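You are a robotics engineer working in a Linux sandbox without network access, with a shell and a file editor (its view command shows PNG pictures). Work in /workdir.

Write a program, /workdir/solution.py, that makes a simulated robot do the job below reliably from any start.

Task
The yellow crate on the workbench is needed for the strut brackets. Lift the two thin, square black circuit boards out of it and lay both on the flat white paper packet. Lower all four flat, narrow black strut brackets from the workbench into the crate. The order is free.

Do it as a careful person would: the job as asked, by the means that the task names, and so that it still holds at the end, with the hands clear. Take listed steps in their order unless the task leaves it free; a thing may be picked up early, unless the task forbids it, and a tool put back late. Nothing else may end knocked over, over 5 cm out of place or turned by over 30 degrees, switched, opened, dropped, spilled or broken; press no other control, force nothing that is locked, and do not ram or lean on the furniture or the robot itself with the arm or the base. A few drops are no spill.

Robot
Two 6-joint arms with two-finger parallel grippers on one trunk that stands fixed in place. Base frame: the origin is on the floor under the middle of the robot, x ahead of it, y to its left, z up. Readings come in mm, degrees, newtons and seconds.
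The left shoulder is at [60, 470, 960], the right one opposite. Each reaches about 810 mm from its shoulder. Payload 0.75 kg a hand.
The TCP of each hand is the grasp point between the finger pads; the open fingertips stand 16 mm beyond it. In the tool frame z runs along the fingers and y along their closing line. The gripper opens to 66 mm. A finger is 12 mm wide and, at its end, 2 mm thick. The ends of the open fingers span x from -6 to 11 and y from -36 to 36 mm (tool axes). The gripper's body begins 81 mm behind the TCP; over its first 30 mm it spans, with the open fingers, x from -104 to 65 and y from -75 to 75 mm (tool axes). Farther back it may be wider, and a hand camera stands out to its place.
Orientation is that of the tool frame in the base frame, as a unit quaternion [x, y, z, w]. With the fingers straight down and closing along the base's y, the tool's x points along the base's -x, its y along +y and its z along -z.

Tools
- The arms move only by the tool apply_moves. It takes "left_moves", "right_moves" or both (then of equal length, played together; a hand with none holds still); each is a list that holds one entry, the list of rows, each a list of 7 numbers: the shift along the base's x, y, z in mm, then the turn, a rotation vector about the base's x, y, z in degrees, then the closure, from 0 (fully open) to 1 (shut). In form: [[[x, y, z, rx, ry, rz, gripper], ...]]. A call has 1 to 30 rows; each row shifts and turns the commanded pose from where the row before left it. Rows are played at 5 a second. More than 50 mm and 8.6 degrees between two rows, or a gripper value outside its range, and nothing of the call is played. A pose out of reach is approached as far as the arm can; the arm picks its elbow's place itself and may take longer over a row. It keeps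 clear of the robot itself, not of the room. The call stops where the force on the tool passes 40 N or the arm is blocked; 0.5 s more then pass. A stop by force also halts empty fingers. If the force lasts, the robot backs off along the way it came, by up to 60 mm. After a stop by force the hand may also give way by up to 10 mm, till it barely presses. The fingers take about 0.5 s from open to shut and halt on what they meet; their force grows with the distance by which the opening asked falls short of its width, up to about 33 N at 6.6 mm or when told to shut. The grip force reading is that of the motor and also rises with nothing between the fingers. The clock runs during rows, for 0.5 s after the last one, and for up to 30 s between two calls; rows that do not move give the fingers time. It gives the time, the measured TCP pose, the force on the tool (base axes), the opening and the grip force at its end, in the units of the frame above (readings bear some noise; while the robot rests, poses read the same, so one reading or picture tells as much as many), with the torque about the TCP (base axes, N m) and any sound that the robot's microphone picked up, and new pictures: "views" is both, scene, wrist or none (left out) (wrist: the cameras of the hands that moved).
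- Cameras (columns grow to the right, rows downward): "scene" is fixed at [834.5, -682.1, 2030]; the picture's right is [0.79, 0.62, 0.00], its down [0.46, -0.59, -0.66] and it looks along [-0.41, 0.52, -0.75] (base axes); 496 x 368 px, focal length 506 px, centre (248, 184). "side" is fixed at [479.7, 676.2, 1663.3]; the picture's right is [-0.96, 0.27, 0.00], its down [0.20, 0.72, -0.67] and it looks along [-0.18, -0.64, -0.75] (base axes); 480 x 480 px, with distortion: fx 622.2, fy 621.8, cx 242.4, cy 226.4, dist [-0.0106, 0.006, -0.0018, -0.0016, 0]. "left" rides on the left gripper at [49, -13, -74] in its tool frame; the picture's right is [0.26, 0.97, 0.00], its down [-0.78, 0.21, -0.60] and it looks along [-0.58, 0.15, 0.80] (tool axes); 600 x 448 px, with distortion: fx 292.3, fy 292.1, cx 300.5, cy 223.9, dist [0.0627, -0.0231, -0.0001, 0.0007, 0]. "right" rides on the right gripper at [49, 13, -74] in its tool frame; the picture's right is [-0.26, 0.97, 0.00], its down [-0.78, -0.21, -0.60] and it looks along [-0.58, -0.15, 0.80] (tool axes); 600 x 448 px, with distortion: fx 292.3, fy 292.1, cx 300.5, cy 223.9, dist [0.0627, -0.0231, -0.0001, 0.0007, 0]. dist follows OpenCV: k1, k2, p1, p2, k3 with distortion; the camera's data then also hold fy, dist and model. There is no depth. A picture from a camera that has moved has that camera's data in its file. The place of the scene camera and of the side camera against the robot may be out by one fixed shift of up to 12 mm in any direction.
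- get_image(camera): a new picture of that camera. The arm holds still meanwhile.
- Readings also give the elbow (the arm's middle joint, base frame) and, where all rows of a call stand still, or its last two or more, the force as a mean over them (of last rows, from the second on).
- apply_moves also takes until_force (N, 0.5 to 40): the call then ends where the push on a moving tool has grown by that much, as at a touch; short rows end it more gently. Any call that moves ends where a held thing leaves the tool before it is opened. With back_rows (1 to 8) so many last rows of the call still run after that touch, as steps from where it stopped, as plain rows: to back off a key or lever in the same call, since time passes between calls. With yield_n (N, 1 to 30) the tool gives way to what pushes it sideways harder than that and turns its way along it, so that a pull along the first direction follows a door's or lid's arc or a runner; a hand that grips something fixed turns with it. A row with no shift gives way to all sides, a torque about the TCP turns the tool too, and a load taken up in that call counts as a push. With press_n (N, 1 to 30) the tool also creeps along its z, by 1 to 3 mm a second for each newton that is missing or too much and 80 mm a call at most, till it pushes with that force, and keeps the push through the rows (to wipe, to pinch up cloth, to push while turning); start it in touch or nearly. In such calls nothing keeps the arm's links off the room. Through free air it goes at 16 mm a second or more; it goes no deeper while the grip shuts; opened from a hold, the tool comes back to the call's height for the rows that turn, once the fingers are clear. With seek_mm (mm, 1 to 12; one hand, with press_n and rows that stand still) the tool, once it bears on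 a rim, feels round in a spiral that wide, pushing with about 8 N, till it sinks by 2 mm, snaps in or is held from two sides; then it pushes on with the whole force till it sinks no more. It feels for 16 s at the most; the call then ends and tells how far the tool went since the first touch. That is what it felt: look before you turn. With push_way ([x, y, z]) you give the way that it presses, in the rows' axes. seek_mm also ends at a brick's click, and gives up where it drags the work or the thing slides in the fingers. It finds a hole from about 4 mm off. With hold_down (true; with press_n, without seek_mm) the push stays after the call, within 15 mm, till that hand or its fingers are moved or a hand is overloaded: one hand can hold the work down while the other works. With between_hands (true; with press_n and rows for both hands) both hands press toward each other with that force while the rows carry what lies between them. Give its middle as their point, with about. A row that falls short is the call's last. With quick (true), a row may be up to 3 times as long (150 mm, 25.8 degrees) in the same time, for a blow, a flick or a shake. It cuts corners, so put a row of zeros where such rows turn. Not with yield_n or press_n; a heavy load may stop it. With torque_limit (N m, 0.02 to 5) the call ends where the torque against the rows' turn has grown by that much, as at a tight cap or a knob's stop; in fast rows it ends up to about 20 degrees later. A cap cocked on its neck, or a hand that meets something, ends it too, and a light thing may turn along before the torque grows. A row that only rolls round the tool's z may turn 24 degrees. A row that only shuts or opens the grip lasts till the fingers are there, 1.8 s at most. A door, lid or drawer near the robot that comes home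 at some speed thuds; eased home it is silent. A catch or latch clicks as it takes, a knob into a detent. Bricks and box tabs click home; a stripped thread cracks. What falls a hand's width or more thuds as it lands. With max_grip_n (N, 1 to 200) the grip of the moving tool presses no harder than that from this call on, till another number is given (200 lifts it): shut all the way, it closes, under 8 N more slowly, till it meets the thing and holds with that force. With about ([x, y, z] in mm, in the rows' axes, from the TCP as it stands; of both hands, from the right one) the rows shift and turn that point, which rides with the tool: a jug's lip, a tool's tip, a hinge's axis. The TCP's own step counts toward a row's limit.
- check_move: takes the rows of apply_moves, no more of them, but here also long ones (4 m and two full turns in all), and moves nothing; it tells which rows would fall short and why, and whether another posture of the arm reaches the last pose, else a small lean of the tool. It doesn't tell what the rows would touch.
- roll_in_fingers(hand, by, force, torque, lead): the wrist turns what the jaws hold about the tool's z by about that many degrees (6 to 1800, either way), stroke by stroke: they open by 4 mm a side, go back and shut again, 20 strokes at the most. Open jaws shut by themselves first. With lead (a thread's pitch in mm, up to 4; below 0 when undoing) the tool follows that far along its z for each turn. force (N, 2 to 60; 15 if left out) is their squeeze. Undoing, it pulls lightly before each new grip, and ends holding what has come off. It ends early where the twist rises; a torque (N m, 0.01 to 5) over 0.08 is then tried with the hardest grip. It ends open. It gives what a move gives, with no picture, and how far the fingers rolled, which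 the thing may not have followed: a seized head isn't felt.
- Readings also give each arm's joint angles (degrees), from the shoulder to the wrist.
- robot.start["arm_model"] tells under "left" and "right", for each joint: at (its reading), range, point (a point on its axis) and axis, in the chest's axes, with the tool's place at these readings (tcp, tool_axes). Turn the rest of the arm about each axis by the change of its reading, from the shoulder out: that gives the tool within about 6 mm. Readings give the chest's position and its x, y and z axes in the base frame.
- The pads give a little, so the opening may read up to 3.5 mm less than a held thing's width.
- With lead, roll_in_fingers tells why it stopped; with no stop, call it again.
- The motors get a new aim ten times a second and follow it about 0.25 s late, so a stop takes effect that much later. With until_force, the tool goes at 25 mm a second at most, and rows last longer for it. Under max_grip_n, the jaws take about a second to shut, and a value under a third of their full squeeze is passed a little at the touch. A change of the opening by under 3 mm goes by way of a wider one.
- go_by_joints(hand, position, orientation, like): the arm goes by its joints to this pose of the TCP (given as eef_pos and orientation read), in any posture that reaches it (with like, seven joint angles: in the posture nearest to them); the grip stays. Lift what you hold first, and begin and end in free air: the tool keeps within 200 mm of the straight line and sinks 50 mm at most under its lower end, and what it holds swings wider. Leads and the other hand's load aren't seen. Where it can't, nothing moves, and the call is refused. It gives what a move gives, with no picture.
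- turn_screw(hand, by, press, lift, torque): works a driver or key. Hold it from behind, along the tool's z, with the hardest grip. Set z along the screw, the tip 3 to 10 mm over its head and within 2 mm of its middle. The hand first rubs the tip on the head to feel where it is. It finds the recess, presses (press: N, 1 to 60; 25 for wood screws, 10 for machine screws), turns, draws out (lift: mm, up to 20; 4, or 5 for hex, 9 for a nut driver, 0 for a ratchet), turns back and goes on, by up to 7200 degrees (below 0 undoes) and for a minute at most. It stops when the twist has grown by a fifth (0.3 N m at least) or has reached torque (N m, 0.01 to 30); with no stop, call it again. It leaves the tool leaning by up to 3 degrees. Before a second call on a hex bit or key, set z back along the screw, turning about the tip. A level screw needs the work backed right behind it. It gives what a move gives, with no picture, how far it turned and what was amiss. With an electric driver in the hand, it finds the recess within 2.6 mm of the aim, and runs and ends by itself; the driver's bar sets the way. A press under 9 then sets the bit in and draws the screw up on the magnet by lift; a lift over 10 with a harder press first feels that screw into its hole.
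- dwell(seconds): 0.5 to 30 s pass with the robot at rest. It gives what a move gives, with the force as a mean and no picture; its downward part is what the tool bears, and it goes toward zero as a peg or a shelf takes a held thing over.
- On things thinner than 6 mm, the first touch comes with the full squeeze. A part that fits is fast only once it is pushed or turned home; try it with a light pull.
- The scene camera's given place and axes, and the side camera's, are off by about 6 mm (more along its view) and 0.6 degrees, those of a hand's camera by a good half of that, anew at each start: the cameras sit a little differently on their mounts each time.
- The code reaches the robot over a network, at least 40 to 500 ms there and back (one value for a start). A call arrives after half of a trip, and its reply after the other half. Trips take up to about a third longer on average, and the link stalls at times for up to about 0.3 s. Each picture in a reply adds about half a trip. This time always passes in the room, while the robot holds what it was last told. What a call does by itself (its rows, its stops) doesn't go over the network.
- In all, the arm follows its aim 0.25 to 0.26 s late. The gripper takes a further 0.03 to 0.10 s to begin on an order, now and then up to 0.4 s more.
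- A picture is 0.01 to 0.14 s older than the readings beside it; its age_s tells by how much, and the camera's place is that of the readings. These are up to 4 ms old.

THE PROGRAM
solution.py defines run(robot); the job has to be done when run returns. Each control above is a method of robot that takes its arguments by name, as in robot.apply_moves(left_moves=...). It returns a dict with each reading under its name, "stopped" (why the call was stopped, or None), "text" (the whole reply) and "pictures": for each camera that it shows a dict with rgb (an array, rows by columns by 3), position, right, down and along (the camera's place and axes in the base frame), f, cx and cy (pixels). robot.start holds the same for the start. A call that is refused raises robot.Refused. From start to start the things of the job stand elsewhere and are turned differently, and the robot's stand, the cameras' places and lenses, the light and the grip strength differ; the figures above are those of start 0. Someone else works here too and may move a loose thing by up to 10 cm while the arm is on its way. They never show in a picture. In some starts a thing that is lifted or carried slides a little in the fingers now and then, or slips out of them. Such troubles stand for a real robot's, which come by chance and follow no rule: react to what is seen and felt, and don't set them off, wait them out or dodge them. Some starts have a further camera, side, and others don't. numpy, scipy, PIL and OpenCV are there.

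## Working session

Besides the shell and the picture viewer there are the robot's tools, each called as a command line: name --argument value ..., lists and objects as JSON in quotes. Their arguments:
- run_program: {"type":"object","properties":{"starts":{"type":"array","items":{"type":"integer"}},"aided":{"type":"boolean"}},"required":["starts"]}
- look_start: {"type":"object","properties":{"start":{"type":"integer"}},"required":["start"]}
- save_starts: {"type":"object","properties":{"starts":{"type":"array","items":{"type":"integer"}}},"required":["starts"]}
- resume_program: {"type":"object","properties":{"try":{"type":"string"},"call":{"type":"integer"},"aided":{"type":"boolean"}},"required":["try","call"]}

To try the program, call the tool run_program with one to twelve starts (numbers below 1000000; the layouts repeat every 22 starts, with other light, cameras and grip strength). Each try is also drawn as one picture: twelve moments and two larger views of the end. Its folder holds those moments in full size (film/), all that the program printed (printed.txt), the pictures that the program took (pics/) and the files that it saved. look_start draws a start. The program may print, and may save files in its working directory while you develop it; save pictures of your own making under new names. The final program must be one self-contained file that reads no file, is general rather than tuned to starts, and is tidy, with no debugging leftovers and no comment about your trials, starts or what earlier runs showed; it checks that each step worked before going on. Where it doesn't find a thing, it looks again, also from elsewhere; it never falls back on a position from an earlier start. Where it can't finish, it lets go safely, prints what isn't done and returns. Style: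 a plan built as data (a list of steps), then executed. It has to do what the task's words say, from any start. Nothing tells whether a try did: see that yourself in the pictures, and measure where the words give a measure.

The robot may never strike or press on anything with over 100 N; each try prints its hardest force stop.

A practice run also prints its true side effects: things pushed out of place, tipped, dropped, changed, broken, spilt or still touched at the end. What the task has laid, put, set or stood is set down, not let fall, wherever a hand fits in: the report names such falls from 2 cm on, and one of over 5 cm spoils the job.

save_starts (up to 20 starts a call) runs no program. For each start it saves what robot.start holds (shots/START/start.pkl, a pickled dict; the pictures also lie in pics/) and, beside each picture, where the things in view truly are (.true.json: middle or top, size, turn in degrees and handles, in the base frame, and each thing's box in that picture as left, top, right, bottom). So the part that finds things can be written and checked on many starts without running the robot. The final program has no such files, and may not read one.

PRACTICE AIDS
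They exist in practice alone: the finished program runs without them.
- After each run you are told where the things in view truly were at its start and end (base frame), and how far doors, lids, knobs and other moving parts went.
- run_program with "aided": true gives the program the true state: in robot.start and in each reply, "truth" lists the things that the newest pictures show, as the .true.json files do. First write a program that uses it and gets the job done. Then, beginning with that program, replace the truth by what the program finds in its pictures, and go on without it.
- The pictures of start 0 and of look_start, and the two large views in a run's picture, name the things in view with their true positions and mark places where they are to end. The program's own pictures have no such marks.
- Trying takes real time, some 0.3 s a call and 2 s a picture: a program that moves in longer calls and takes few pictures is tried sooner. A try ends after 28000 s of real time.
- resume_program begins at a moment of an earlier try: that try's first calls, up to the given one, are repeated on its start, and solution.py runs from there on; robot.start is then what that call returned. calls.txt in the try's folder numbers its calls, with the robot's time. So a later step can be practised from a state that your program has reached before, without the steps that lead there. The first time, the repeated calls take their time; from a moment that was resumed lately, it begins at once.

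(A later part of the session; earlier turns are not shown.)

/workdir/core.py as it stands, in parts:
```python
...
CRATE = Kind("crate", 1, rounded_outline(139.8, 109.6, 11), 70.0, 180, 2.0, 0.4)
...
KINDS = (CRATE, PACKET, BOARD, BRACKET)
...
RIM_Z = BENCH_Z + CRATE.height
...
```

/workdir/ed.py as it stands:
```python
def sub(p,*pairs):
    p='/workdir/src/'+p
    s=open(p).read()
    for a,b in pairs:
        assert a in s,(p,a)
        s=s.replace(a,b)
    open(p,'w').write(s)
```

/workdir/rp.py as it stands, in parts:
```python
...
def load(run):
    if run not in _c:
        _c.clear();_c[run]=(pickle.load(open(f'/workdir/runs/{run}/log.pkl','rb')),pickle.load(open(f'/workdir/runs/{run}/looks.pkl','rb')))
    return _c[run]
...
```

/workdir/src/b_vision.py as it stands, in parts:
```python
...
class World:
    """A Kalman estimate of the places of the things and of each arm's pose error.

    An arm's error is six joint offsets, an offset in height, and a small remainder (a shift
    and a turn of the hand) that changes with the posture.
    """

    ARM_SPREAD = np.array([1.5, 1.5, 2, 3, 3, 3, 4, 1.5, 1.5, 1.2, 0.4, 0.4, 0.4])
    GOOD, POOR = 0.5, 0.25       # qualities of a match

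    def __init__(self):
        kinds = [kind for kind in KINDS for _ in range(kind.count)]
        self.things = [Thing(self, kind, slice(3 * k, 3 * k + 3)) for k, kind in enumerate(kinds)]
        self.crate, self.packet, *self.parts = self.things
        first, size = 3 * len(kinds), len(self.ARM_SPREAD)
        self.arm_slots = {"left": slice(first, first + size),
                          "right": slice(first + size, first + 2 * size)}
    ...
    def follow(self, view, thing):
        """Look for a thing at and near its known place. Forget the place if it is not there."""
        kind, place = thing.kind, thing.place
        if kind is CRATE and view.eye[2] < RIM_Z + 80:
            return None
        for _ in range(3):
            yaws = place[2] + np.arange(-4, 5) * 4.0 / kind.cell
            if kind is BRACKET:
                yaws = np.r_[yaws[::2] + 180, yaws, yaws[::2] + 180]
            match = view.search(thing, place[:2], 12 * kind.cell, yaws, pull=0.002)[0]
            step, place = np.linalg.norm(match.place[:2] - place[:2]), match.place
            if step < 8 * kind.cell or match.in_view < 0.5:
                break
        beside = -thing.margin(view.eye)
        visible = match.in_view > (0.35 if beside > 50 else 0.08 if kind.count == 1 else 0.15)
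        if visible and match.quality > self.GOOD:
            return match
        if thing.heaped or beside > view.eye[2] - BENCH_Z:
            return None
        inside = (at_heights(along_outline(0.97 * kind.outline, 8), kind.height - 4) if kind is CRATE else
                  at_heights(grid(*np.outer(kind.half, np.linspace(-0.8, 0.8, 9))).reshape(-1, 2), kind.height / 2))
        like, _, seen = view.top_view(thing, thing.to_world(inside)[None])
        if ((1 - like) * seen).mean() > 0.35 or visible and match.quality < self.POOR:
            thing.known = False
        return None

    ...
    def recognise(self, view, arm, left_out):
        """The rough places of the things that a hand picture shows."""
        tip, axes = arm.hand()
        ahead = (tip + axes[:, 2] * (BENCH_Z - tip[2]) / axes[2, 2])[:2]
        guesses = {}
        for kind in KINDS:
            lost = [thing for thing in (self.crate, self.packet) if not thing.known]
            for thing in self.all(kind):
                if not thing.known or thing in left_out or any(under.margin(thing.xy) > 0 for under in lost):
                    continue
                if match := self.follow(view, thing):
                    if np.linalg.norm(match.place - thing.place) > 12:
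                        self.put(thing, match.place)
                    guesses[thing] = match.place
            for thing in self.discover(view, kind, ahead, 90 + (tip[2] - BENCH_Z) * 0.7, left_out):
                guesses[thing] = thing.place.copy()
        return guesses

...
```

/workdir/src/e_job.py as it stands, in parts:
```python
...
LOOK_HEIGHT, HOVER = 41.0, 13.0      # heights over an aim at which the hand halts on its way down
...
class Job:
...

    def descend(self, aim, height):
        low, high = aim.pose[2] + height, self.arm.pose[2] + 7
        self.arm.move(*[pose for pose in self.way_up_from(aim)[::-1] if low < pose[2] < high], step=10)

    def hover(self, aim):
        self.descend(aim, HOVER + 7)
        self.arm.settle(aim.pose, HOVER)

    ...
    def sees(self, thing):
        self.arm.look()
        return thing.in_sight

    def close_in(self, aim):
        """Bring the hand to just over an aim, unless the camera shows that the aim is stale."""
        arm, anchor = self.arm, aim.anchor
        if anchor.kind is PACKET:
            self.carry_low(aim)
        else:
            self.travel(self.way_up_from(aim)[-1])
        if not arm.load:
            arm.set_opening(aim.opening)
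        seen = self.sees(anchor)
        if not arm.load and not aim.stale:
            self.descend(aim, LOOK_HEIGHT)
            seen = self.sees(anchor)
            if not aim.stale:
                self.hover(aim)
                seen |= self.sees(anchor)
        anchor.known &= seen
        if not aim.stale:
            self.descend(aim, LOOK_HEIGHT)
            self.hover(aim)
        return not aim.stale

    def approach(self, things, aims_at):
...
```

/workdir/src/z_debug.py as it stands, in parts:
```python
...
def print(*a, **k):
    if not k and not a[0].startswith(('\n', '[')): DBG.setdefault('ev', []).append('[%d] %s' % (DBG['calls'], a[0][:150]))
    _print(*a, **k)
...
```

View /workdir/v/s.png

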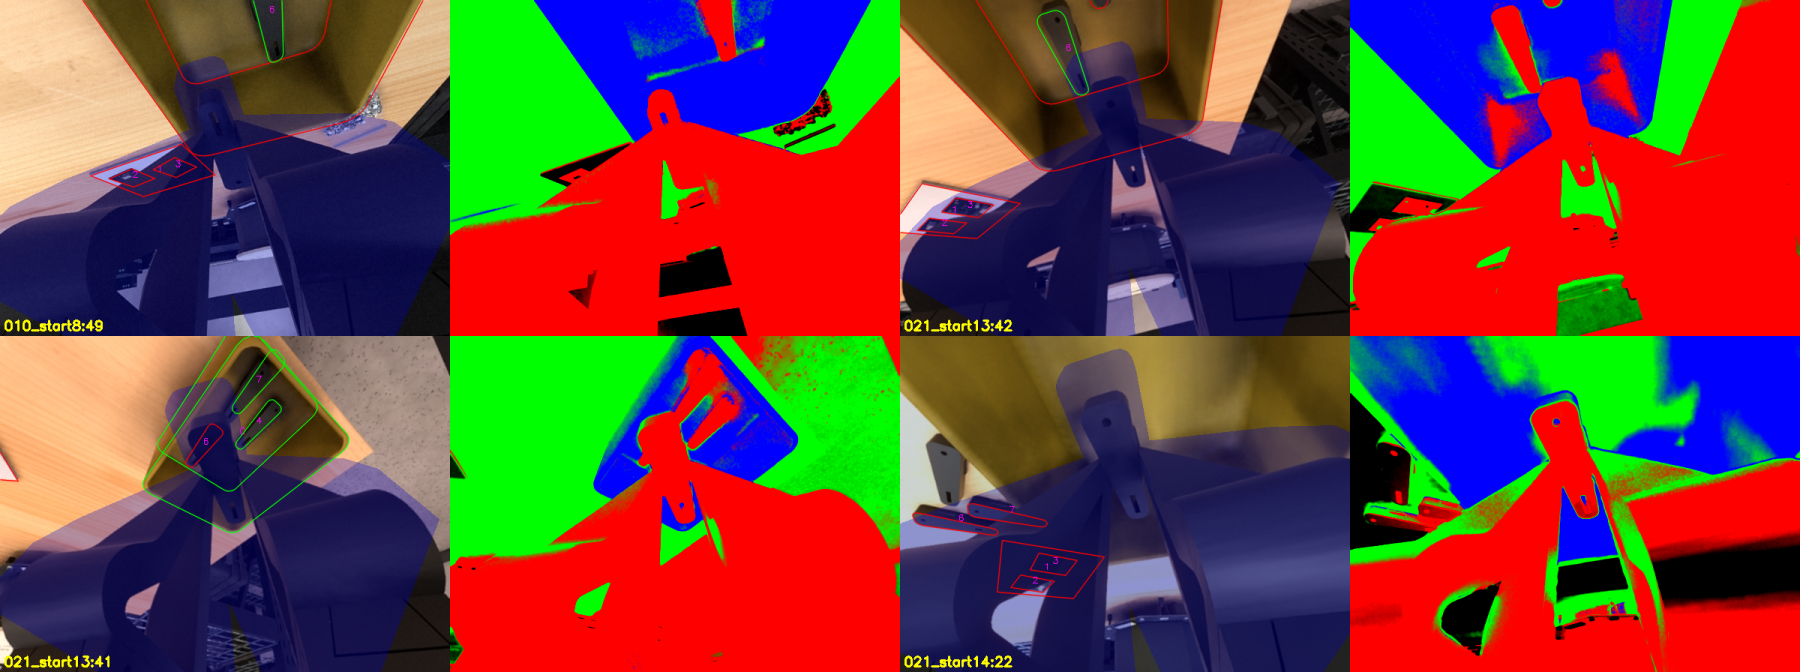

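```bash
cd /workdir && python3 - <<'E'
from ed import sub
sub('b_vision.py',
("""        if kind is CRATE and view.eye[2] < RIM_Z + 80:
            return None
""",""),
("GOOD, POOR = 0.5, 0.25 ","GOOD, POOR = 0.4, 0.2  "),
("""        guesses = {}
        for kind in KINDS:
            lost""","""        guesses = {}
        for kind in KINDS if tip[2] > RIM_Z + 5 else KINDS[1:]:      # from low down the crate is too near
            lost"""))
sub('e_job.py',
("""        seen = self.sees(anchor)
        if not arm.load and not aim.stale:
            self.descend(aim, LOOK_HEIGHT)
            seen = self.sees(anchor)
            if not aim.stale:
                self.hover(aim)
                seen |= self.sees(anchor)
        anchor.known &= seen
        if not aim.stale:
            self.descend(aim, LOOK_HEIGHT)
            self.hover(aim)
        return not aim.stale
""","""        sightings = [anchor.in_sight, self.sees(anchor)]
        for lower in () if arm.load else (self.descend, self.hover):
            if not aim.stale:
                lower(aim)
                sightings.append(self.sees(anchor))
        anchor.known &= any(sightings[-2:])
        if not aim.stale:
            self.descend(aim)
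            self.hover(aim)
        return not aim.stale
"""),
("    def descend(self, aim, height):","    def descend(self, aim, height=LOOK_HEIGHT):"))
E
python3 mk.py && (python3 t18.py core > v/a.txt & python3 t19.py 0; wait); cat v/a.txt; python3 mk.py z_debug z_move
```

```text
009_start1 30 lost ['bracket'] load True [469. -77. 947.   2.  12.   1.]
009_start1 50 lost ['bracket'] load True [460. -78. 946.   3.  11.  -0.]
009_start5 26 lost ['bracket'] load True [415. -26. 948.   2.  13.   2.]
010_start21 31 lost ['bracket'] load True [472. -88. 949.   2.  13.  -2.]
010_start7 26 lost ['bracket'] load True [412. -28. 949.   2.  14.   1.]
010_start9 26 lost ['bracket'] load True [416. -31. 947.   3.  13.   1.]
021_start21 22 lost ['bracket'] load True [473. -87. 947.   2.  12.  -0.]
looks 323
core ('scene', 'crate') 40 0 [] [[12.0, 0.0], [38.0, 5.0]]
core ('scene', 'packet') 39 1 [] [[8.0, 2.0], [32.0, 3.0]]
core ('scene', 'board') 9 71 [] [[8.0, 0.0], [35.0, 0.0]]
core ('scene', 'bracket') 107 53 [] [[9.0, 2.0], [40.0, 86.0]]
core ('side', 'crate') 40 0 [] [[9.0, 0.0], [24.0, 5.0]]
core ('side', 'packet') 38 2 [] [[7.0, 2.0], [16.0, 3.0]]
core ('side', 'board') 13 67 [] [[6.0, 0.0], [14.0, 0.0]]
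core ('side', 'bracket') 141 19 [] [[7.0, 2.0], [21.0, 9.0]]
```

run_program --starts '[8,23,16,17,18,19]'

```text
start 8: the program ran to its end; ended at 506 s after 267 calls; force stops 0; side effects: none; picture: runs/023_start8/film.png
truly, at the start (base frame, mm): square sensor board middle [414.0, 30.0, 907.0], turned -90.0 degrees; white packet middle [635.0, -160.0, 902.0], turned -172.0 degrees; square sensor board middle [465.0, 30.0, 908.0], turned -90.0 degrees; strut bracket middle [477.0, -103.0, 904.0], turned 141.0 degrees; yellow crate middle [439.0, 30.0, 936.0], turned -90.0 degrees; strut bracket middle [522.0, -90.0, 904.0], turned -126.0 degrees; strut bracket middle [520.0, -133.0, 904.0], turned -127.0 degrees; strut bracket middle [469.0, -156.0, 904.0], turned -124.0 degrees
truly, at the end (base frame, mm): square sensor board middle [624.0, -194.0, 907.0], turned -80.0 degrees; white packet middle [635.0, -161.0, 902.0], turned -172.0 degrees; square sensor board middle [620.0, -135.0, 907.0], turned -66.0 degrees; strut bracket middle [476.0, 9.0, 908.0], turned -1.0 degrees; yellow crate middle [440.0, 29.0, 935.0], turned -90.0 degrees; strut bracket middle [475.0, 40.0, 908.0], turned -160.0 degrees; strut bracket middle [418.0, 46.0, 908.0], turned -177.0 degrees; strut bracket middle [417.0, 18.0, 908.0], turned -179.0 degrees; hex driver middle [422.0, -707.0, 909.0], turned 73.0 degrees; screw drawer middle [538.0, -757.0, 923.0], turned -76.0 degrees
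/1.00 br0.55/0.96 br0.54/0.59
[263 498s]   move 1 [ 579.1 -196.4 1020.    27.7   19.7    0. ] off [ 0.4 -1.9 -5.1  0.1 -0.9  0.1] lead [-0.1 -0.6 -0.6]
[264 498s] look 64 [ 580 -198 1014   28   19    0] kssskkkk pa0.83/0.74 bo0.76/1.00 bo0.77/1.00
[265 501s]   move 1 [ 382.   -43.2 1070.    52.2   15.6    0. ] off [-0.9 -3.4 -1.  -0.4 -0.1  0.1] lead [ 0.2 -1.3  0.4]
[266 501s] look 65 [ 384  -46 1072   52   16    1] ssksssss cr0.81/0.85 pa0.88/0.48 bo0.78/1.00 br0.67/0.80 br0.86/0.41 br0.56/0.73 br0.62/0.86
[267 506s]   move 1 [ 300. -470. 1140.    0.    0.    0.] off [-2.9 -1.4 10.8 -0.2  1.6 -0.1] lead [-1.3  0.2 -0.4]
The job is done.





























































































































































































































































































































































































































































































































































































































































































































































































































































































































































































































































































































































































































































































































































































































































































































































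[86] SHIFT bracket by [-47.  12. -10.] load False
[106] SHIFT crate by [ 6. 37.  5.] load True
[130] SHIFT bracket by [-57. -69.  -4.] load False
[165] SHIFT bracket by [ 25.  -4. -23.] load False
[199] SHIFT bracket by [-41. -48.  21.] load False
[221] SHIFT crate by [ 10. -67.  -2.] load True
[267] The job is done.
[267 506s] real time 1020 cpu 64

start 23: the program ran to its end; ended at 649 s after 303 calls; force stops 0; side effects: none; picture: runs/023_start23/film.png
truly, at the start (base frame, mm): square sensor board middle [414.0, -70.0, 907.0], turned -90.0 degrees; white packet middle [627.0, -196.0, 902.0], turned -108.0 degrees; square sensor board middle [465.0, -70.0, 908.0], turned -90.0 degrees; strut bracket middle [477.0, -203.0, 904.0], turned 141.0 degrees; yellow crate middle [439.0, -70.0, 936.0], turned -90.0 degrees; strut bracket middle [522.0, -190.0, 904.0], turned -126.0 degrees; strut bracket middle [520.0, -234.0, 904.0], turned -127.0 degrees; strut bracket middle [469.0, -257.0, 904.0], turned -124.0 degrees
truly, at the end (base frame, mm): square sensor board middle [643.0, -214.0, 907.0], turned -48.0 degrees; white packet middle [623.0, -196.0, 902.0], turned -109.0 degrees; square sensor board middle [615.0, -166.0, 907.0], turned 67.0 degrees; strut bracket middle [409.0, -55.0, 917.0], turned -180.0 degrees; yellow crate middle [437.0, -68.0, 935.0], turned -89.0 degrees; strut bracket middle [401.0, -85.0, 908.0], turned -178.0 degrees; strut bracket middle [416.0, -55.0, 908.0], turned -177.0 degrees; strut bracket middle [465.0, -80.0, 908.0], turned -176.0 degrees
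sks cr0.82/0.79 pa0.83/0.45 bo0.74/0.62 br0.84/0.36 br0.63/0.98 br0.76/0.70
[303 649s]   move 1 [ 300. -470. 1140.    0.    0.    0.] off [-1.5 -0.3  4.4 -0.2  2.  -0.1] lead [-1.6 -0.5  0.2]
The job is done.





























































































































































































































































































































































































































































































































































































































































































































































































































































































































































































































































































































































































































































































































































































































































































































































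[27] SHIFT packet by [-12. -52.   4.] load True
[29] lay board 1 on the packet: stopped in row 22 (right hand): the held thing left the tool; the commanded pose is now the measured one
[50] SHIFT packet by [16. 33. 22.] load True
[88] SHIFT packet by [ 30. -60.  -1.] load True
[95] lay board 1 on the packet: stopped in row 3 (right hand): the held thing left the tool; the commanded pose is now the measured one
[113] lay board 1 on the packet: a finger came down on something beside the board
[114] SHIFT board by [27. 77.  1.] load False
[148] SHIFT bracket by [13. 56.  8.] load False
[169] SHIFT crate by [ 64. -14.  22.] load True
[191] SHIFT bracket by [ 4. 29. 23.] load False
[241] SHIFT crate by [ 18. -89. -15.] load True
[303] The job is done.
[303 649s] real time 1199 cpu 67

start 16: the program ran to its end; ended at 473 s after 247 calls; force stops 0; side effects: none; picture: runs/023_start16/film.png
truly, at the start (base frame, mm): square sensor board middle [364.0, -70.0, 907.0], turned -90.0 degrees; white packet middle [583.0, -278.0, 902.0], turned -163.0 degrees; square sensor board middle [415.0, -70.0, 908.0], turned -90.0 degrees; strut bracket middle [427.0, -203.0, 904.0], turned 141.0 degrees; yellow crate middle [389.0, -70.0, 936.0], turned -90.0 degrees; strut bracket middle [472.0, -190.0, 904.0], turned -126.0 degrees; strut bracket middle [470.0, -233.0, 904.0], turned -127.0 degrees; strut bracket middle [419.0, -256.0, 904.0], turned -124.0 degrees; nut bag middle [548.0, -16.0, 909.0], turned -63.0 degrees
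truly, at the end (base frame, mm): square sensor board middle [569.0, -248.0, 907.0], turned -70.0 degrees; white packet middle [583.0, -277.0, 902.0], turned -163.0 degrees; square sensor board middle [589.0, -308.0, 907.0], turned -72.0 degrees; strut bracket middle [358.0, -85.0, 917.0], turned -180.0 degrees; yellow crate middle [388.0, -70.0, 935.0], turned -89.0 degrees; strut bracket middle [356.0, -89.0, 908.0], turned -176.0 degrees; strut bracket middle [369.0, -55.0, 908.0], turned -177.0 degrees; cap screw middle [438.0, -782.0, 902.0], turned 111.0 degrees
   5.9    0. ] off [-1.4 -1.7  2.9  0.4  0.7 -0.2] lead [ 1.6 -4.3  1.5]
[244 465s] look 64 [ 547 -288 1023   21    7    0] kssskkkk pa0.83/0.74 bo0.73/1.00 bo0.71/1.00
[245 469s]   move 1 [ 351.4 -100.2 1070.    51.3    1.4    0. ] off [ 1.7  1.7 -4.2  0.1 -0.2  0.1] lead [ 1.1 -3.9  1.9]
[246 469s] look 65 [ 350  -97 1067   51    1    0] skksssss cr0.86/0.81 bo0.68/0.98 br0.81/1.00 br0.76/0.89 br0.64/0.31 br0.65/0.40
[247 473s]   move 1 [ 300.  -469.9 1140.     0.     0.     0. ] off [-2.4 -0.8 10.1  0.1  1.1 -0.2] lead [-0.5 -2.3  0.8]
The job is done.













































































































































































































































































































































































































































































































































































































































































































































































































































































































































































































































































































































































































































































































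















































































































































































































































[55] lay board 2 on the packet: stopped in row 6 (right hand): the held thing left the tool; the commanded pose is now the measured one
[62] SHIFT crate by [ 89. -16. -12.] load False
[102] SHIFT bracket by [-31. -75. -18.] load False
[122] SHIFT crate by [ 41.  -5. -20.] load True
[143] SHIFT bracket by [  2. -61.  17.] load False
[219] SHIFT crate by [ 43. -37.   0.] load True
[247] The job is done.
[247 473s] real time 956 cpu 56

start 17: the program ran to its end; ended at 375 s after 215 calls; force stops 0; side effects: none; picture: runs/023_start17/film.png
truly, at the start (base frame, mm): square sensor board middle [364.0, -20.0, 907.0], turned -90.0 degrees; white packet middle [581.0, -148.0, 902.0], turned 78.0 degrees; square sensor board middle [415.0, -20.0, 908.0], turned -90.0 degrees; strut bracket middle [427.0, -153.0, 904.0], turned 141.0 degrees; yellow crate middle [389.0, -20.0, 936.0], turned -90.0 degrees; strut bracket middle [472.0, -140.0, 904.0], turned -126.0 degrees; strut bracket middle [470.0, -183.0, 904.0], turned -127.0 degrees; strut bracket middle [419.0, -206.0, 904.0], turned -124.0 degrees
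truly, at the end (base frame, mm): square sensor board middle [602.0, -161.0, 907.0], turned -42.0 degrees; white packet middle [581.0, -148.0, 902.0], turned 78.0 degrees; square sensor board middle [554.0, -140.0, 907.0], turned -21.0 degrees; strut bracket middle [346.0, -29.0, 908.0], turned -176.0 degrees; yellow crate middle [375.0, -9.0, 935.0], turned -84.0 degrees; strut bracket middle [403.0, 6.0, 908.0], turned -173.0 degrees; strut bracket middle [337.0, -5.0, 908.0], turned -156.0 degrees; strut bracket middle [404.0, -19.0, 908.0], turned -175.0 degrees; cap screw middle [438.0, -732.0, 902.0], turned 111.0 degrees; hex driver middle [372.0, -757.0, 909.0], turned 73.0 degrees; hex driver middle [489.0, -765.0, 908.0], turned 4.0 degrees; cap screw middle [447.0, -798.0, 919.0], turned -84.0 degrees; cap screw middle [461.0, -806.0, 919.0], turned 7.0 degrees; cap screw middle [445.0, -813.0, 915.0], turned 55.0 degrees; cap screw middle [454.0, -813.0, 918.0], turned 80.0 degrees; cap screw middle [451.0, -820.0, 920.0], turned 82.0 degrees
1098   43   10    0] sssssssk cr0.90/0.37 pa0.84/0.57 bo0.78/0.62 bo0.67/1.00 br0.54/1.00 br0.54/0.56 br0.57/0.61
[211 367s]   move 1 [ 535.4 -171.3 1020.    31.6   14.6    0. ] off [ 0.5  1.8 -6.8  0.3 -0.6 -0. ] lead [ 0.3 -1.4  0.1]
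[212 367s] look 49 [ 535 -169 1011   32   14    0] kssskkkk pa0.84/0.75 bo0.71/1.00 bo0.80/1.00
[213 370s]   move 1 [ 334.9  -52.9 1070.    55.8    7.7    0. ] off [ 0.9  0.   1.2 -0.3  0.2  0.2] lead [ 0.2 -0.9 -0. ]
[214 370s] look 50 [ 335  -51 1073   55    8    0] ssssssss cr0.81/0.82 pa0.85/0.61 bo0.63/0.99 bo0.69/1.00 br0.62/1.00 br0.74/0.71 br0.62/0.94 br0.78/0.71
[215 375s]   move 1 [ 300.1 -469.9 1140.     0.     0.     0. ] off [-3.2 -3.8  8.6  0.1  1.4  0.1] lead [-1.  -0.1 -0.5]
The job is done.





























































































































































































































































































































































































































































































































































































































































































































































































































































































































































































































































































































































































































































































































































































































































































































































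[12] SHIFT crate by [-88.  43. -16.] load False
[34] SHIFT packet by [-50. -30.  -2.] load True
[129] SHIFT crate by [-23.   0.  18.] load True
[176] SHIFT bracket by [ 27. -14. -12.] load False
[215] The job is done.
[215 375s] real time 776 cpu 40

start 18: the program ran to its end; ended at 437 s after 252 calls; force stops 0; side effects: none; picture: runs/023_start18/film.png
truly, at the start (base frame, mm): square sensor board middle [364.0, -20.0, 907.0], turned -90.0 degrees; white packet middle [580.0, -139.0, 902.0], turned 163.0 degrees; square sensor board middle [415.0, -20.0, 908.0], turned -90.0 degrees; strut bracket middle [427.0, -153.0, 904.0], turned 141.0 degrees; yellow crate middle [389.0, -20.0, 936.0], turned -90.0 degrees; strut bracket middle [472.0, -140.0, 904.0], turned -126.0 degrees; strut bracket middle [470.0, -183.0, 904.0], turned -127.0 degrees; strut bracket middle [419.0, -206.0, 904.0], turned -124.0 degrees
truly, at the end (base frame, mm): square sensor board middle [565.0, -165.0, 907.0], turned -31.0 degrees; white packet middle [579.0, -138.0, 902.0], turned 163.0 degrees; square sensor board middle [582.0, -111.0, 907.0], turned -41.0 degrees; strut bracket middle [354.0, 2.0, 908.0], turned -178.0 degrees; yellow crate middle [389.0, -19.0, 935.0], turned -89.0 degrees; strut bracket middle [409.0, -4.0, 908.0], turned -171.0 degrees; strut bracket middle [423.0, -35.0, 908.0], turned -177.0 degrees; strut bracket middle [365.0, -36.0, 908.0], turned -178.0 degrees; hex driver middle [372.0, -757.0, 909.0], turned 73.0 degrees; hex driver middle [489.0, -765.0, 908.0], turned 4.0 degrees
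] look 67 [ 542 -169 1018   32   16    0] kssskkkk pa0.84/0.74 bo0.74/1.00 bo0.80/1.00
[250 433s]   move 1 [ 359.5  -65.1 1070.    53.1    8.7    0. ] off [-0.7 -1.3 -0.2 -0.1  0.5 -0.4] lead [ 1.3 -3.3  1.4]
[251 433s] look 68 [ 359  -65 1071   53    9    0] ssssssss cr0.83/0.83 pa0.86/0.53 bo0.70/1.00 bo0.89/0.60 br0.78/0.76 br0.72/0.94 br0.65/0.75 br0.72/0.88
[252 437s]   move 1 [ 300.1 -469.9 1140.     0.     0.     0. ] off [-4.8 -2.4 11.3 -0.1  1.7 -0.1] lead [-0.3 -1.6  0.4]
The job is done.





























































































































































































































































































































































































































































































































































































































































































































































































































































































































































































































































































































































































































































































































































































































































































































































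[24] SHIFT packet by [ 27. -60.  21.] load True
[61] SHIFT packet by [-71.  10. -18.] load True
[80] SHIFT bracket by [-53.  13. -23.] load False
[100] SHIFT crate by [-50. -54.  12.] load True
[137] SHIFT crate by [ -2. -45.   4.] load True
[159] SHIFT bracket by [  3. -69. -17.] load False
[179] SHIFT crate by [-32.  74.  -3.] load True
[201] SHIFT bracket by [-92.   0.  21.] load False
[226] SHIFT crate by [-30.  49.   2.] load True
[252] The job is done.
[252 437s] real time 949 cpu 60

start 19: the program ran to its end; ended at 445 s after 229 calls; force stops 1, the hardest at 40 N; side effects: none; picture: runs/023_start19/film.png
truly, at the start (base frame, mm): square sensor board middle [414.0, -20.0, 907.0], turned -90.0 degrees; white packet middle [601.0, -222.0, 902.0], turned 176.0 degrees; square sensor board middle [465.0, -20.0, 908.0], turned -90.0 degrees; strut bracket middle [477.0, -153.0, 904.0], turned 141.0 degrees; yellow crate middle [439.0, -20.0, 936.0], turned -90.0 degrees; strut bracket middle [522.0, -140.0, 904.0], turned -126.0 degrees; strut bracket middle [520.0, -183.0, 904.0], turned -127.0 degrees; strut bracket middle [469.0, -206.0, 904.0], turned -124.0 degrees; nut bag middle [598.0, 34.0, 909.0], turned -63.0 degrees
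truly, at the end (base frame, mm): square sensor board middle [592.0, -254.0, 907.0], turned -90.0 degrees; white packet middle [601.0, -223.0, 902.0], turned 176.0 degrees; square sensor board middle [597.0, -193.0, 907.0], turned -82.0 degrees; strut bracket middle [478.0, -46.0, 908.0], turned -176.0 degrees; yellow crate middle [440.0, -32.0, 935.0], turned -86.0 degrees; strut bracket middle [426.0, -31.0, 917.0], turned -160.0 degrees; strut bracket middle [418.0, -39.0, 908.0], turned -178.0 degrees; hex driver middle [422.0, -757.0, 909.0], turned 73.0 degrees
 -1.7  0.3]
[226 435s] look 54 [ 560 -244 1020   25   12    0] kssskkkk pa0.80/0.74 bo0.72/1.00 bo0.73/1.00
[227 439s]   move 1 [ 391.4  -81.1 1070.    48.9   10.2    0. ] off [ 0.2 -0.9  0.8 -0.2  0.5 -0.2] lead [ 0.9 -2.4  1.2]
[228 439s] look 55 [ 392  -81 1073   49   11    0] ssskssks cr0.82/0.81 pa0.86/0.49 bo0.81/1.00 br0.70/0.81 br0.76/0.76 br0.78/0.52
[229 445s]   move 1 [ 300.1 -470.2 1140.     0.     0.     0. ] off [-1.5 -0.9 11.2 -0.1  1.2 -0.1] lead [-1.3 -0.4  0. ]
The job is done.











































































































































































































































































































































































































































































































































































































































































































































































































































































































































































































































































































































































































































































































































































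

















































































































































































[12] SHIFT crate by [35. 20.  8.] load False
[34] SHIFT packet by [-35. -20.  22.] load True
[74] lay board 2 on the packet: stopped in row 4 (right hand): the force on the tool passed its limit at 40 N (the readings are from after the stop); the c
[86] SHIFT bracket by [-43. -40.  15.] load False
[119] SHIFT bracket by [42. 52. 21.] load False
[140] SHIFT crate by [-53.  41.  -5.] load True
[179] SHIFT crate by [ 19. -19.  20.] load True
[229] The job is done.
[229 445s] real time 894 cpu 50
```

```bash
cd /workdir && seg(){ grep -v '^$' runs/$1/printed.txt | awk -v a=$2 -v b=$3 '{if (match($0,/^\[[0-9]+ /)) n=substr($0,2,RLENGTH-2)+0; if(n>=a&&n<=b&&!done)print; if(n>b)done=1}' | cut -c1-175; }; declare -f seg > seg.sh; echo 16; seg 023_start16 46 60; echo 19; seg 023_start19 56 80
```

```text
16
[46 88s] look 12 [354 -71 991   2   4  -1] skkskskk cr0.89/0.49 bo0.80/1.00 br0.73/0.56
[47 92s]   move 5 [354.6 -73.  947.    1.8   3.9  -0. ] off [ 0.9 -1.5  0.5  0.1  0.2  0. ] lead [ 0.3 -0.5 -0.1]
[48 92s] look 13 [356 -75 948   2   4   0] kkkskkkk bo0.80/0.97
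[49 94s]   move 2 [354.9 -73.  933.    1.8   3.9  -0. ] off [ 0.4 -1.2 -0.1 -0.1  0.2 -0.1] lead [ 0.4 -0.7  0. ]
[50 96s]   settled [ 0.2  0.4 12.1 -0.2  0.7  1. ] lead [-0.9 -0.7 -0.2]
[51 96s] look 14 [355 -73 917   2   5   1] kkkskkkk bo0.83/0.57
[51 96s]   settled [ 0.8  0.5 12.  -0.1  0.6  1. ] lead [-0.9 -0.7 -0.2]
[51 96s]  aim board 3 [354.5 -73.2 905.    1.7   3.9  -0. ] cost 3.0
[53 100s]   touch 0.4 off [ 0.6  0.5  0.4 -0.3  0.2  0.3] lead [ 1.3 -1.   0.4] F [-3.7, -5.9, 8.6]
[54 102s]   grip 39.5 10.1 [355.  -72.4 905.5   1.3   4.1   0. ]
[55 102s]   STOP stopped in row 6 (right hand): the held thing left the tool; the commanded pose is now the measured one None
lay board 2 on the packet: stopped in row 6 (right hand): the held thing left the tool; the commanded pose is now the measured one
[57 108s]   move 4 [357.9 -69.  995.    1.    4.9   0.9] off [-0.7 -1.9 -4.4  0.1 -0.4 -0.5] lead [-2.3 -1.8  0.3]
[58 111s]   move 1 [ 335.4  -87.  1060.    53.4   -0.6    0. ] off [ 0.6  0.6 -3.9 -0.1  0.1 -0.2] lead [ 0.6 -2.9  1.3]
[59 113s]   opening 66.0 66.1 0.0
[60 113s]   discovered board 3 [355.6 -68.9   0. ]
[60 113s] look 15 [ 335  -86 1056   53   -1    0] skksssss cr0.85/0.82 br0.74/0.93 br0.78/0.54 br0.86/0.97 br0.77/0.98
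19
[56 112s]   opening 66.0 66.0 0.0
[57 112s] look 16 [ 405  -58 1033   49   10    1] sksksssk cr0.88/0.69 bo0.82/1.00 br0.80/0.95 br0.85/0.65 br0.78/0.95
[58 116s]   move 1 [459.9 -27.6 995.    1.1  23.8   6.6] off [-1.6  0.5 -1.3  0.6  0.  -0.3] lead [ 0.4 -1.5  0.3]
[59 118s]   opening 49.0 48.4 0.1
[60 118s] look 17 [458 -25 993   1  25   7] sksksssk cr0.97/0.37 bo0.86/0.83 br0.76/0.99 br0.86/0.76 br0.88/0.52
[61 122s]   move 5 [466.  -21.2 948.2   1.2  19.7   2.2] off [-0.4 -0.5  0.3  0.1  0.3  0.3] lead [ 1.2 -3.1  1.6]
[62 122s] look 18 [466 -22 949   1  20   2] kkskkkkk bo0.86/1.00
[63 125s]   move 2 [468.2 -18.8 934.2   1.3  17.7   0. ] off [-0.9 -1.9 -3.7  0.3 -0.2 -0.5] lead [ 1.4 -3.5  1.6]
[64 126s]   settled [-0.2  0.  12.1 -0.3  0.5  0.8] lead [-1.7 -1.7  0.7]
[65 126s] look 19 [468 -19 918   1  18   1] kkskkkkk bo0.81/0.98
[70 134s]   settled [ 0.5  1.  13.2 -0.6  0.9  1.3] lead [-0.1 -2.6  1.4]
[70 134s]  aim board 2 [468.7 -18.7 906.2   1.3  17.7   0. ] cost 4.5
[72 138s]   touch 0.3 off [ 0.1 -0.   0.3  0.1  0.1  0. ] lead [ 2.3 -2.2  1.1] F [-10.9, -11.8, 7.9]
[73 141s]   grip 39.4 10.6 [469.1 -17.8 906.5   1.3  17.9   0.1]
[74 141s]   STOP stopped in row 4 (right hand): the force on the tool passed its limit at 40 N (the readings are from after the stop); the commanded pose is now the measured o
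lay board 2 on the packet: stopped in row 4 (right hand): the force on the tool passed its limit at 40 N (the readings are from after the stop); the commanded pose is now the 
[76 146s]   move 6 [464.2 -21.8 995.    1.6  25.2   7.8] off [ 0.2 -0.4 -8.   0.4 -0.7 -0.8] lead [-1.7 -2.5  1.3]
[77 152s]   move 21 [ 602.4 -191.6  938.     8.7   17.2    0.7] off [ 0.4 -1.5 -8.   0.1 -0.7  0. ] lead [ 0.6 -2.6  1.4]
[78 152s] look 20 [ 603 -193  930    9   17    0] ks-skkkk pa0.83/0.29 bo0.80/0.89
[79 154s]   move 1 [ 602.7 -191.4  934.9    8.5   20.     1.6] off [ 2.   0.2  3.2 -0.3  0.4  0.1] lead [-2.2 -1.1  0.5]
[80 156s]   settled [ 0.9 -0.1  9.9  0.   1.   0.1] lead [ 0.4 -2.3  1.3]
[80 156s]  aim packet 1 [ 602.7 -191.4  906.9    8.5   17.2    0.7] cost 0.7
```

```bash
cd /workdir && grep -h 'PLACED\|SHIFT\| aim \|touch' runs/023_start17/printed.txt | cut -c1-170 | head -42
```

```text
SHIFT crate by [-88.  43. -16.] load False
[31 56s]  aim board 3 [410.5 -20.8 905.6   0.8  10.9   0. ] cost 3.1
[33 59s]   touch 1.1 off [ 0.1 -0.4  1.1  0.1 -0.   0.1] lead [ 1.6 -1.5  1. ] F [-3.8, -4.9, 10.3]
SHIFT packet by [-50. -30.  -2.] load True
[48 88s]  aim packet 1 [ 549.8 -143.2  907.7   68.5   12.7   -1.6] cost 0.4
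[51 92s]   touch -1.9 off [ 0.9 -1.4 -1.9  0.5 -0.1 -0. ] lead [ 0.7 -0.6 -0. ] F [-20.1, -12.6, 4.0]
[55 98s] PLACED 386,-19,1 580,-147,-12 362,-21,1 552,-140,-21 471,-139,-125 469,-183,-127 417,-207,236 426,-152,140
[66 116s]  aim board 2 [365.3 -19.  905.1   1.7   4.6  -0. ] cost 3.2
[68 120s]   touch 1.2 off [ 0.7 -0.3  1.2 -0.4  0.3  0.4] lead [ 1.7 -1.4  0.8] F [4.5, 6.5, 15.6]
[74 135s]  aim packet 1 [ 604.  -160.1  912.8   49.    17.9   -3.1] cost 3.3
[78 140s]   touch -5.6 off [ 1.6  0.4 -5.6 -0.2 -0.   0.1] lead [ 1.9 -1.9  0.8] F [-9.4, -6.3, 10.5]
[82 145s] PLACED 386,-17,1 581,-147,-12 601,-161,-42 553,-140,-21 471,-139,-125 470,-183,-127 419,-206,235 426,-153,140
[91 158s]  aim bracket 6 [ 418.1 -206.3  900.7   55.5    7.7    0.1] cost 0.0
[93 162s]   touch -0.3 off [ 0.  -0.  -0.3  0.4  0.2  0. ] lead [ 1.4 -0.6 -0. ] F [-4.5, -3.2, 13.1]
[106 186s]  aim crate 0 [416.5 -27.6 907.    2.8  11.6  -1.8] cost 0.7
[109 191s]   touch -0.4 off [ 1.7  1.1 -0.4 -0.   0.2  0.1] lead [ 1.5 -1.   0.5] F [-10.9, -14.3, 6.8]
[113 196s] PLACED 387,-14,2 580,-147,-12 601,-162,-41 553,-140,-21 471,-139,-126 469,-183,-127 418,-26,182 426,-152,140
[123 211s]  aim bracket 5 [ 467.4 -186.5  901.    54.1    9.2    1.1] cost 0.2
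[125 214s]   touch -0.1 off [ 0.6  0.5 -0.1  0.3  0.3 -0.1] lead [ 1.5 -0.5 -0.1] F [-12.2, -9.2, 9.9]
SHIFT crate by [-23.   0.  18.] load True
[138 239s]  aim crate 0 [337.8  -9.8 906.5  20.1   7.8   2.5] cost 0.9
[140 242s]   touch 11.6 off [ 1.8  1.  11.6  0.5  1.   1.1] lead [ 5.1 -0.2  1. ] F [-3.9, -12.8, 32.9]
[144 247s] PLACED 364,-13,20 581,-147,-12 602,-162,-41 553,-140,-21 471,-140,-125 342,-6,-158 397,-16,200 425,-152,140
[155 263s]  aim bracket 4 [ 470.9 -139.9  900.7   54.     7.7    0.1] cost 0.0
[157 267s]   touch -0.5 off [ 0.8 -0.6 -0.5  0.   0.3  0.1] lead [ 1.1 -1.   0.3] F [-10.4, -8.6, 8.1]
[170 290s]  aim crate 0 [405.1   9.4 907.3   6.6  12.2   3. ] cost 1.3
[172 294s]   touch -0.8 off [-0.3 -1.6 -0.8  0.2 -0.  -0.3] lead [ 1.9 -1.5  0.6] F [-4.5, -4.4, 13.4]
[176 299s] PLACED 374,-9,6 582,-147,-12 603,-162,-41 554,-141,-21 403,7,-172 342,0,-158 406,-18,192 426,-153,140
SHIFT bracket by [ 27. -14. -12.] load False
[190 327s]  aim bracket 7 [ 426.1 -152.7  900.7  -38.6    7.7   -0.1] cost 0.6
[192 331s]   touch -0.5 off [-0.2 -0.8 -0.5 -0.   0.   0.1] lead [ 1.4 -0.9  0.4] F [-7.7, -7.3, 7.6]
[201 351s]  aim crate 0 [344.9 -29.4 908.3   5.6   1.3  -4.8] cost 2.1
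[203 354s]   touch -2.4 off [ 0.1 -0.1 -2.4  0.1  0.1 -0.4] lead [ 1.3 -1.4  0.6] F [-8.7, -14.7, 4.6]
[207 359s] PLACED 374,-8,5 582,-147,-12 603,-162,-42 554,-141,-21 403,7,-172 335,-3,-518 406,-18,192 345,-29,184
[12] SHIFT crate by [-88.  43. -16.] load False
[34] SHIFT packet by [-50. -30.  -2.] load True
[129] SHIFT crate by [-23.   0.  18.] load True
[176] SHIFT bracket by [ 27. -14. -12.] load False
```

```bash
cd /workdir && cat > t21.py <<'E'
# opening through each carry, and forces at stops
import pickle,sys,numpy as np
for run in sys.argv[1:]:
    L=pickle.load(open(f'runs/{run}/log.pkl','rb'));cur=None;print(run)
    for i,(n,k,r) in enumerate(L):
        if n!='apply_moves': continue
        side='left' if 'left_moves' in k else 'right';rows=k[side+'_moves'][0]
        o=r[side+'_opening']
        if r['stopped']: print('   stop',i,r['stopped'][:60],r[side+'_wrist_force'],r[side+'_eef_pos'])
        if 'max_grip_n' in k: cur=[i,o]
        elif cur is not None:
            if rows[-1][6]<1 or o<2: print('  ',cur[0],' '.join('%.1f'%x for x in cur[1:]),'LOST' if o<2 else '');cur=None
            else: cur.append(o)
E
python3 t21.py 022_start16 023_start16 023_start19 023_start23; grep -h PLACED runs/023_start19/printed.txt | cut -c1-50
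```

```text
022_start16
   23 39.5 39.5 39.5 39.5 39.5 39.5 39.5 39.5 39.5 
   51 39.5 39.5 39.5 39.5 39.5 39.5 39.5 39.5 39.5 
   82 13.4 13.4 13.4 13.4 13.4 13.2 13.2 13.2 13.2 13.2 13.2 13.2 12.9 12.9 12.9 12.9 12.9 
   126 14.3 14.0 14.0 14.0 14.0 14.0 14.0 14.0 14.0 14.0 
   152 13.7 13.7 13.7 13.7 13.7 13.7 13.7 13.7 13.7 13.7 13.4 13.4 13.4 
   181 13.7 12.9 12.9 12.6 12.6 12.6 12.6 12.6 12.6 12.6 12.6 
   212 39.5 39.5 39.5 39.5 39.5 39.5 39.5 
   236 36.1 36.1 36.1 36.1 36.1 36.1 36.1 36.4 36.4 36.4 
023_start16
   25 39.5 39.5 39.5 39.5 39.5 39.5 39.5 39.5 39.5 39.5 39.2 39.5 
   stop 55 stopped in row 6 (right hand): the held thing left the tool; [5.1, 7.4, 6.2] [363.3, -63.7, 969.1]
   54 39.5 27.4 LOST
   91 39.5 39.5 39.5 39.5 39.5 39.5 39.5 39.5 
   119 13.4 13.4 13.4 13.4 13.4 13.4 13.4 13.2 13.2 13.2 13.2 13.2 13.2 13.2 13.2 
   160 14.0 14.0 14.0 14.0 14.0 14.0 14.0 14.0 14.0 14.0 14.0 14.0 14.0 14.0 14.0 
   190 13.4 13.4 13.4 13.4 13.4 13.4 13.4 13.4 13.4 13.4 13.4 
   216 13.7 13.7 13.2 13.2 13.2 12.9 12.6 12.6 12.6 12.6 12.6 12.6 12.9 12.9 
023_start19
   34 39.4 39.4 39.4 39.4 39.4 39.4 39.2 39.2 39.2 39.2 39.2 39.4 39.4 39.4 
   stop 74 stopped in row 4 (right hand): the force on the tool passed  [-21.3, -25.0, -7.9] [466.3, -25.3, 936.7]
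   73 39.4 39.4 39.4 39.4 39.4 39.4 39.4 39.4 39.4 39.4 
   104 13.6 13.6 13.6 13.6 13.6 13.6 13.6 13.6 13.6 13.4 13.6 
   137 14.1 14.1 14.1 14.1 14.1 14.1 14.1 14.1 14.1 14.1 14.1 14.1 14.1 14.1 14.1 14.1 14.1 14.1 14.1 
   176 13.6 13.4 13.4 13.4 13.4 13.4 13.4 13.4 13.4 13.2 13.2 13.4 
   204 13.6 13.6 13.6 13.6 13.6 13.6 13.6 13.6 13.6 13.6 13.6 13.6 13.6 
023_start23
   stop 29 stopped in row 22 (right hand): the held thing left the tool [25.6, 10.7, 2.1] [572.6, -237.0, 942.4]
   27 39.4 39.4 28.2 LOST
   50 36.2 36.2 36.2 36.2 36.2 36.2 36.2 36.2 36.2 36.2 36.2 36.2 36.2 
   stop 95 stopped in row 3 (right hand): the held thing left the tool; [-17.5, -12.1, -10.7] [530.5, -177.2, 1084.6]
   88 39.4 39.4 39.4 39.0 39.0 28.2 LOST
   133 36.2 36.2 36.2 36.2 36.2 36.2 36.2 36.2 36.5 36.5 36.5 36.5 
   166 13.8 13.4 13.4 13.4 13.4 13.4 13.4 13.4 13.4 13.4 13.4 13.4 13.4 13.4 13.4 13.4 
   208 14.4 14.1 14.1 14.1 14.1 14.1 14.1 14.1 14.1 14.1 14.1 
   238 13.8 13.4 13.1 13.1 12.8 12.8 12.8 12.8 12.8 12.8 12.8 12.8 12.8 12.8 12.8 
   280 13.8 13.4 13.4 13.4 13.4 13.4 13.4 13.4 13.4 13.8 13.4 
[54 107s] PLACED 441,-20,0 605,-221,86 466,-19,1 5
[86 165s] PLACED 441,-19,1 605,-222,86 601,-191,8 
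[119 228s] PLACED 440,-19,0 605,-222,86 601,-192,9
[165 320s] PLACED 440,-19,0 606,-222,86 601,-191,9
[192 370s] PLACED 440,-32,4 606,-221,86 601,-191,8
[221 426s] PLACED 441,-32,4 606,-222,86 602,-191,9
```

```bash
cd /workdir; wc -l src/*.py; cat mk.py; ls
```

```text
  222 src/a_geometry.py
  405 src/b_vision.py
  308 src/c_arm.py
  223 src/d_plan.py
  351 src/e_job.py
   76 src/z_debug.py
   95 src/z_drop.py
  100 src/z_grip.py
   32 src/z_move.py
   16 src/z_shuttle.py
 1828 total
import glob,sys
core=''.join(open(f).read() for f in sorted(glob.glob('/workdir/src/[a-y]_*.py')))
core=core.rstrip('\n')+'\n'
open('/workdir/core.py','w').write(core)
if len(sys.argv)>1:
    open('/workdir/solution.py','w').write(core+''.join(open('/workdir/src/'+t+'.py').read() for t in sys.argv[1:] if t!='final'))
__pycache__
an1.py
an2.py
an3.py
an4.py
an4b.py
an5.py
an6.py
bp.py
cb.py
core.py
core_v2.py
cr.py
cs.py
dev.py
draw.py
ed.py
exp.py
fitdev.py
jl.py
kin.py
ld.py
mk.py
pics
rp.py
runs
seg.sh
sh.py
sheet.py
shots
shu.py
shv.py
sl.py
solution.py
src
src_v1
src_v2
start0
t1.py
t10.py
t11.py
t12.py
t13.py
t14.py
t15.py
t16.py
t17.py
t18.py
t19.py
t2.py
t20.py
t21.py
t3.py
t4.py
t5.py
t6.py
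t7.py
t8.py
t9.py
tj.py
tr.py
truths.py
v
```

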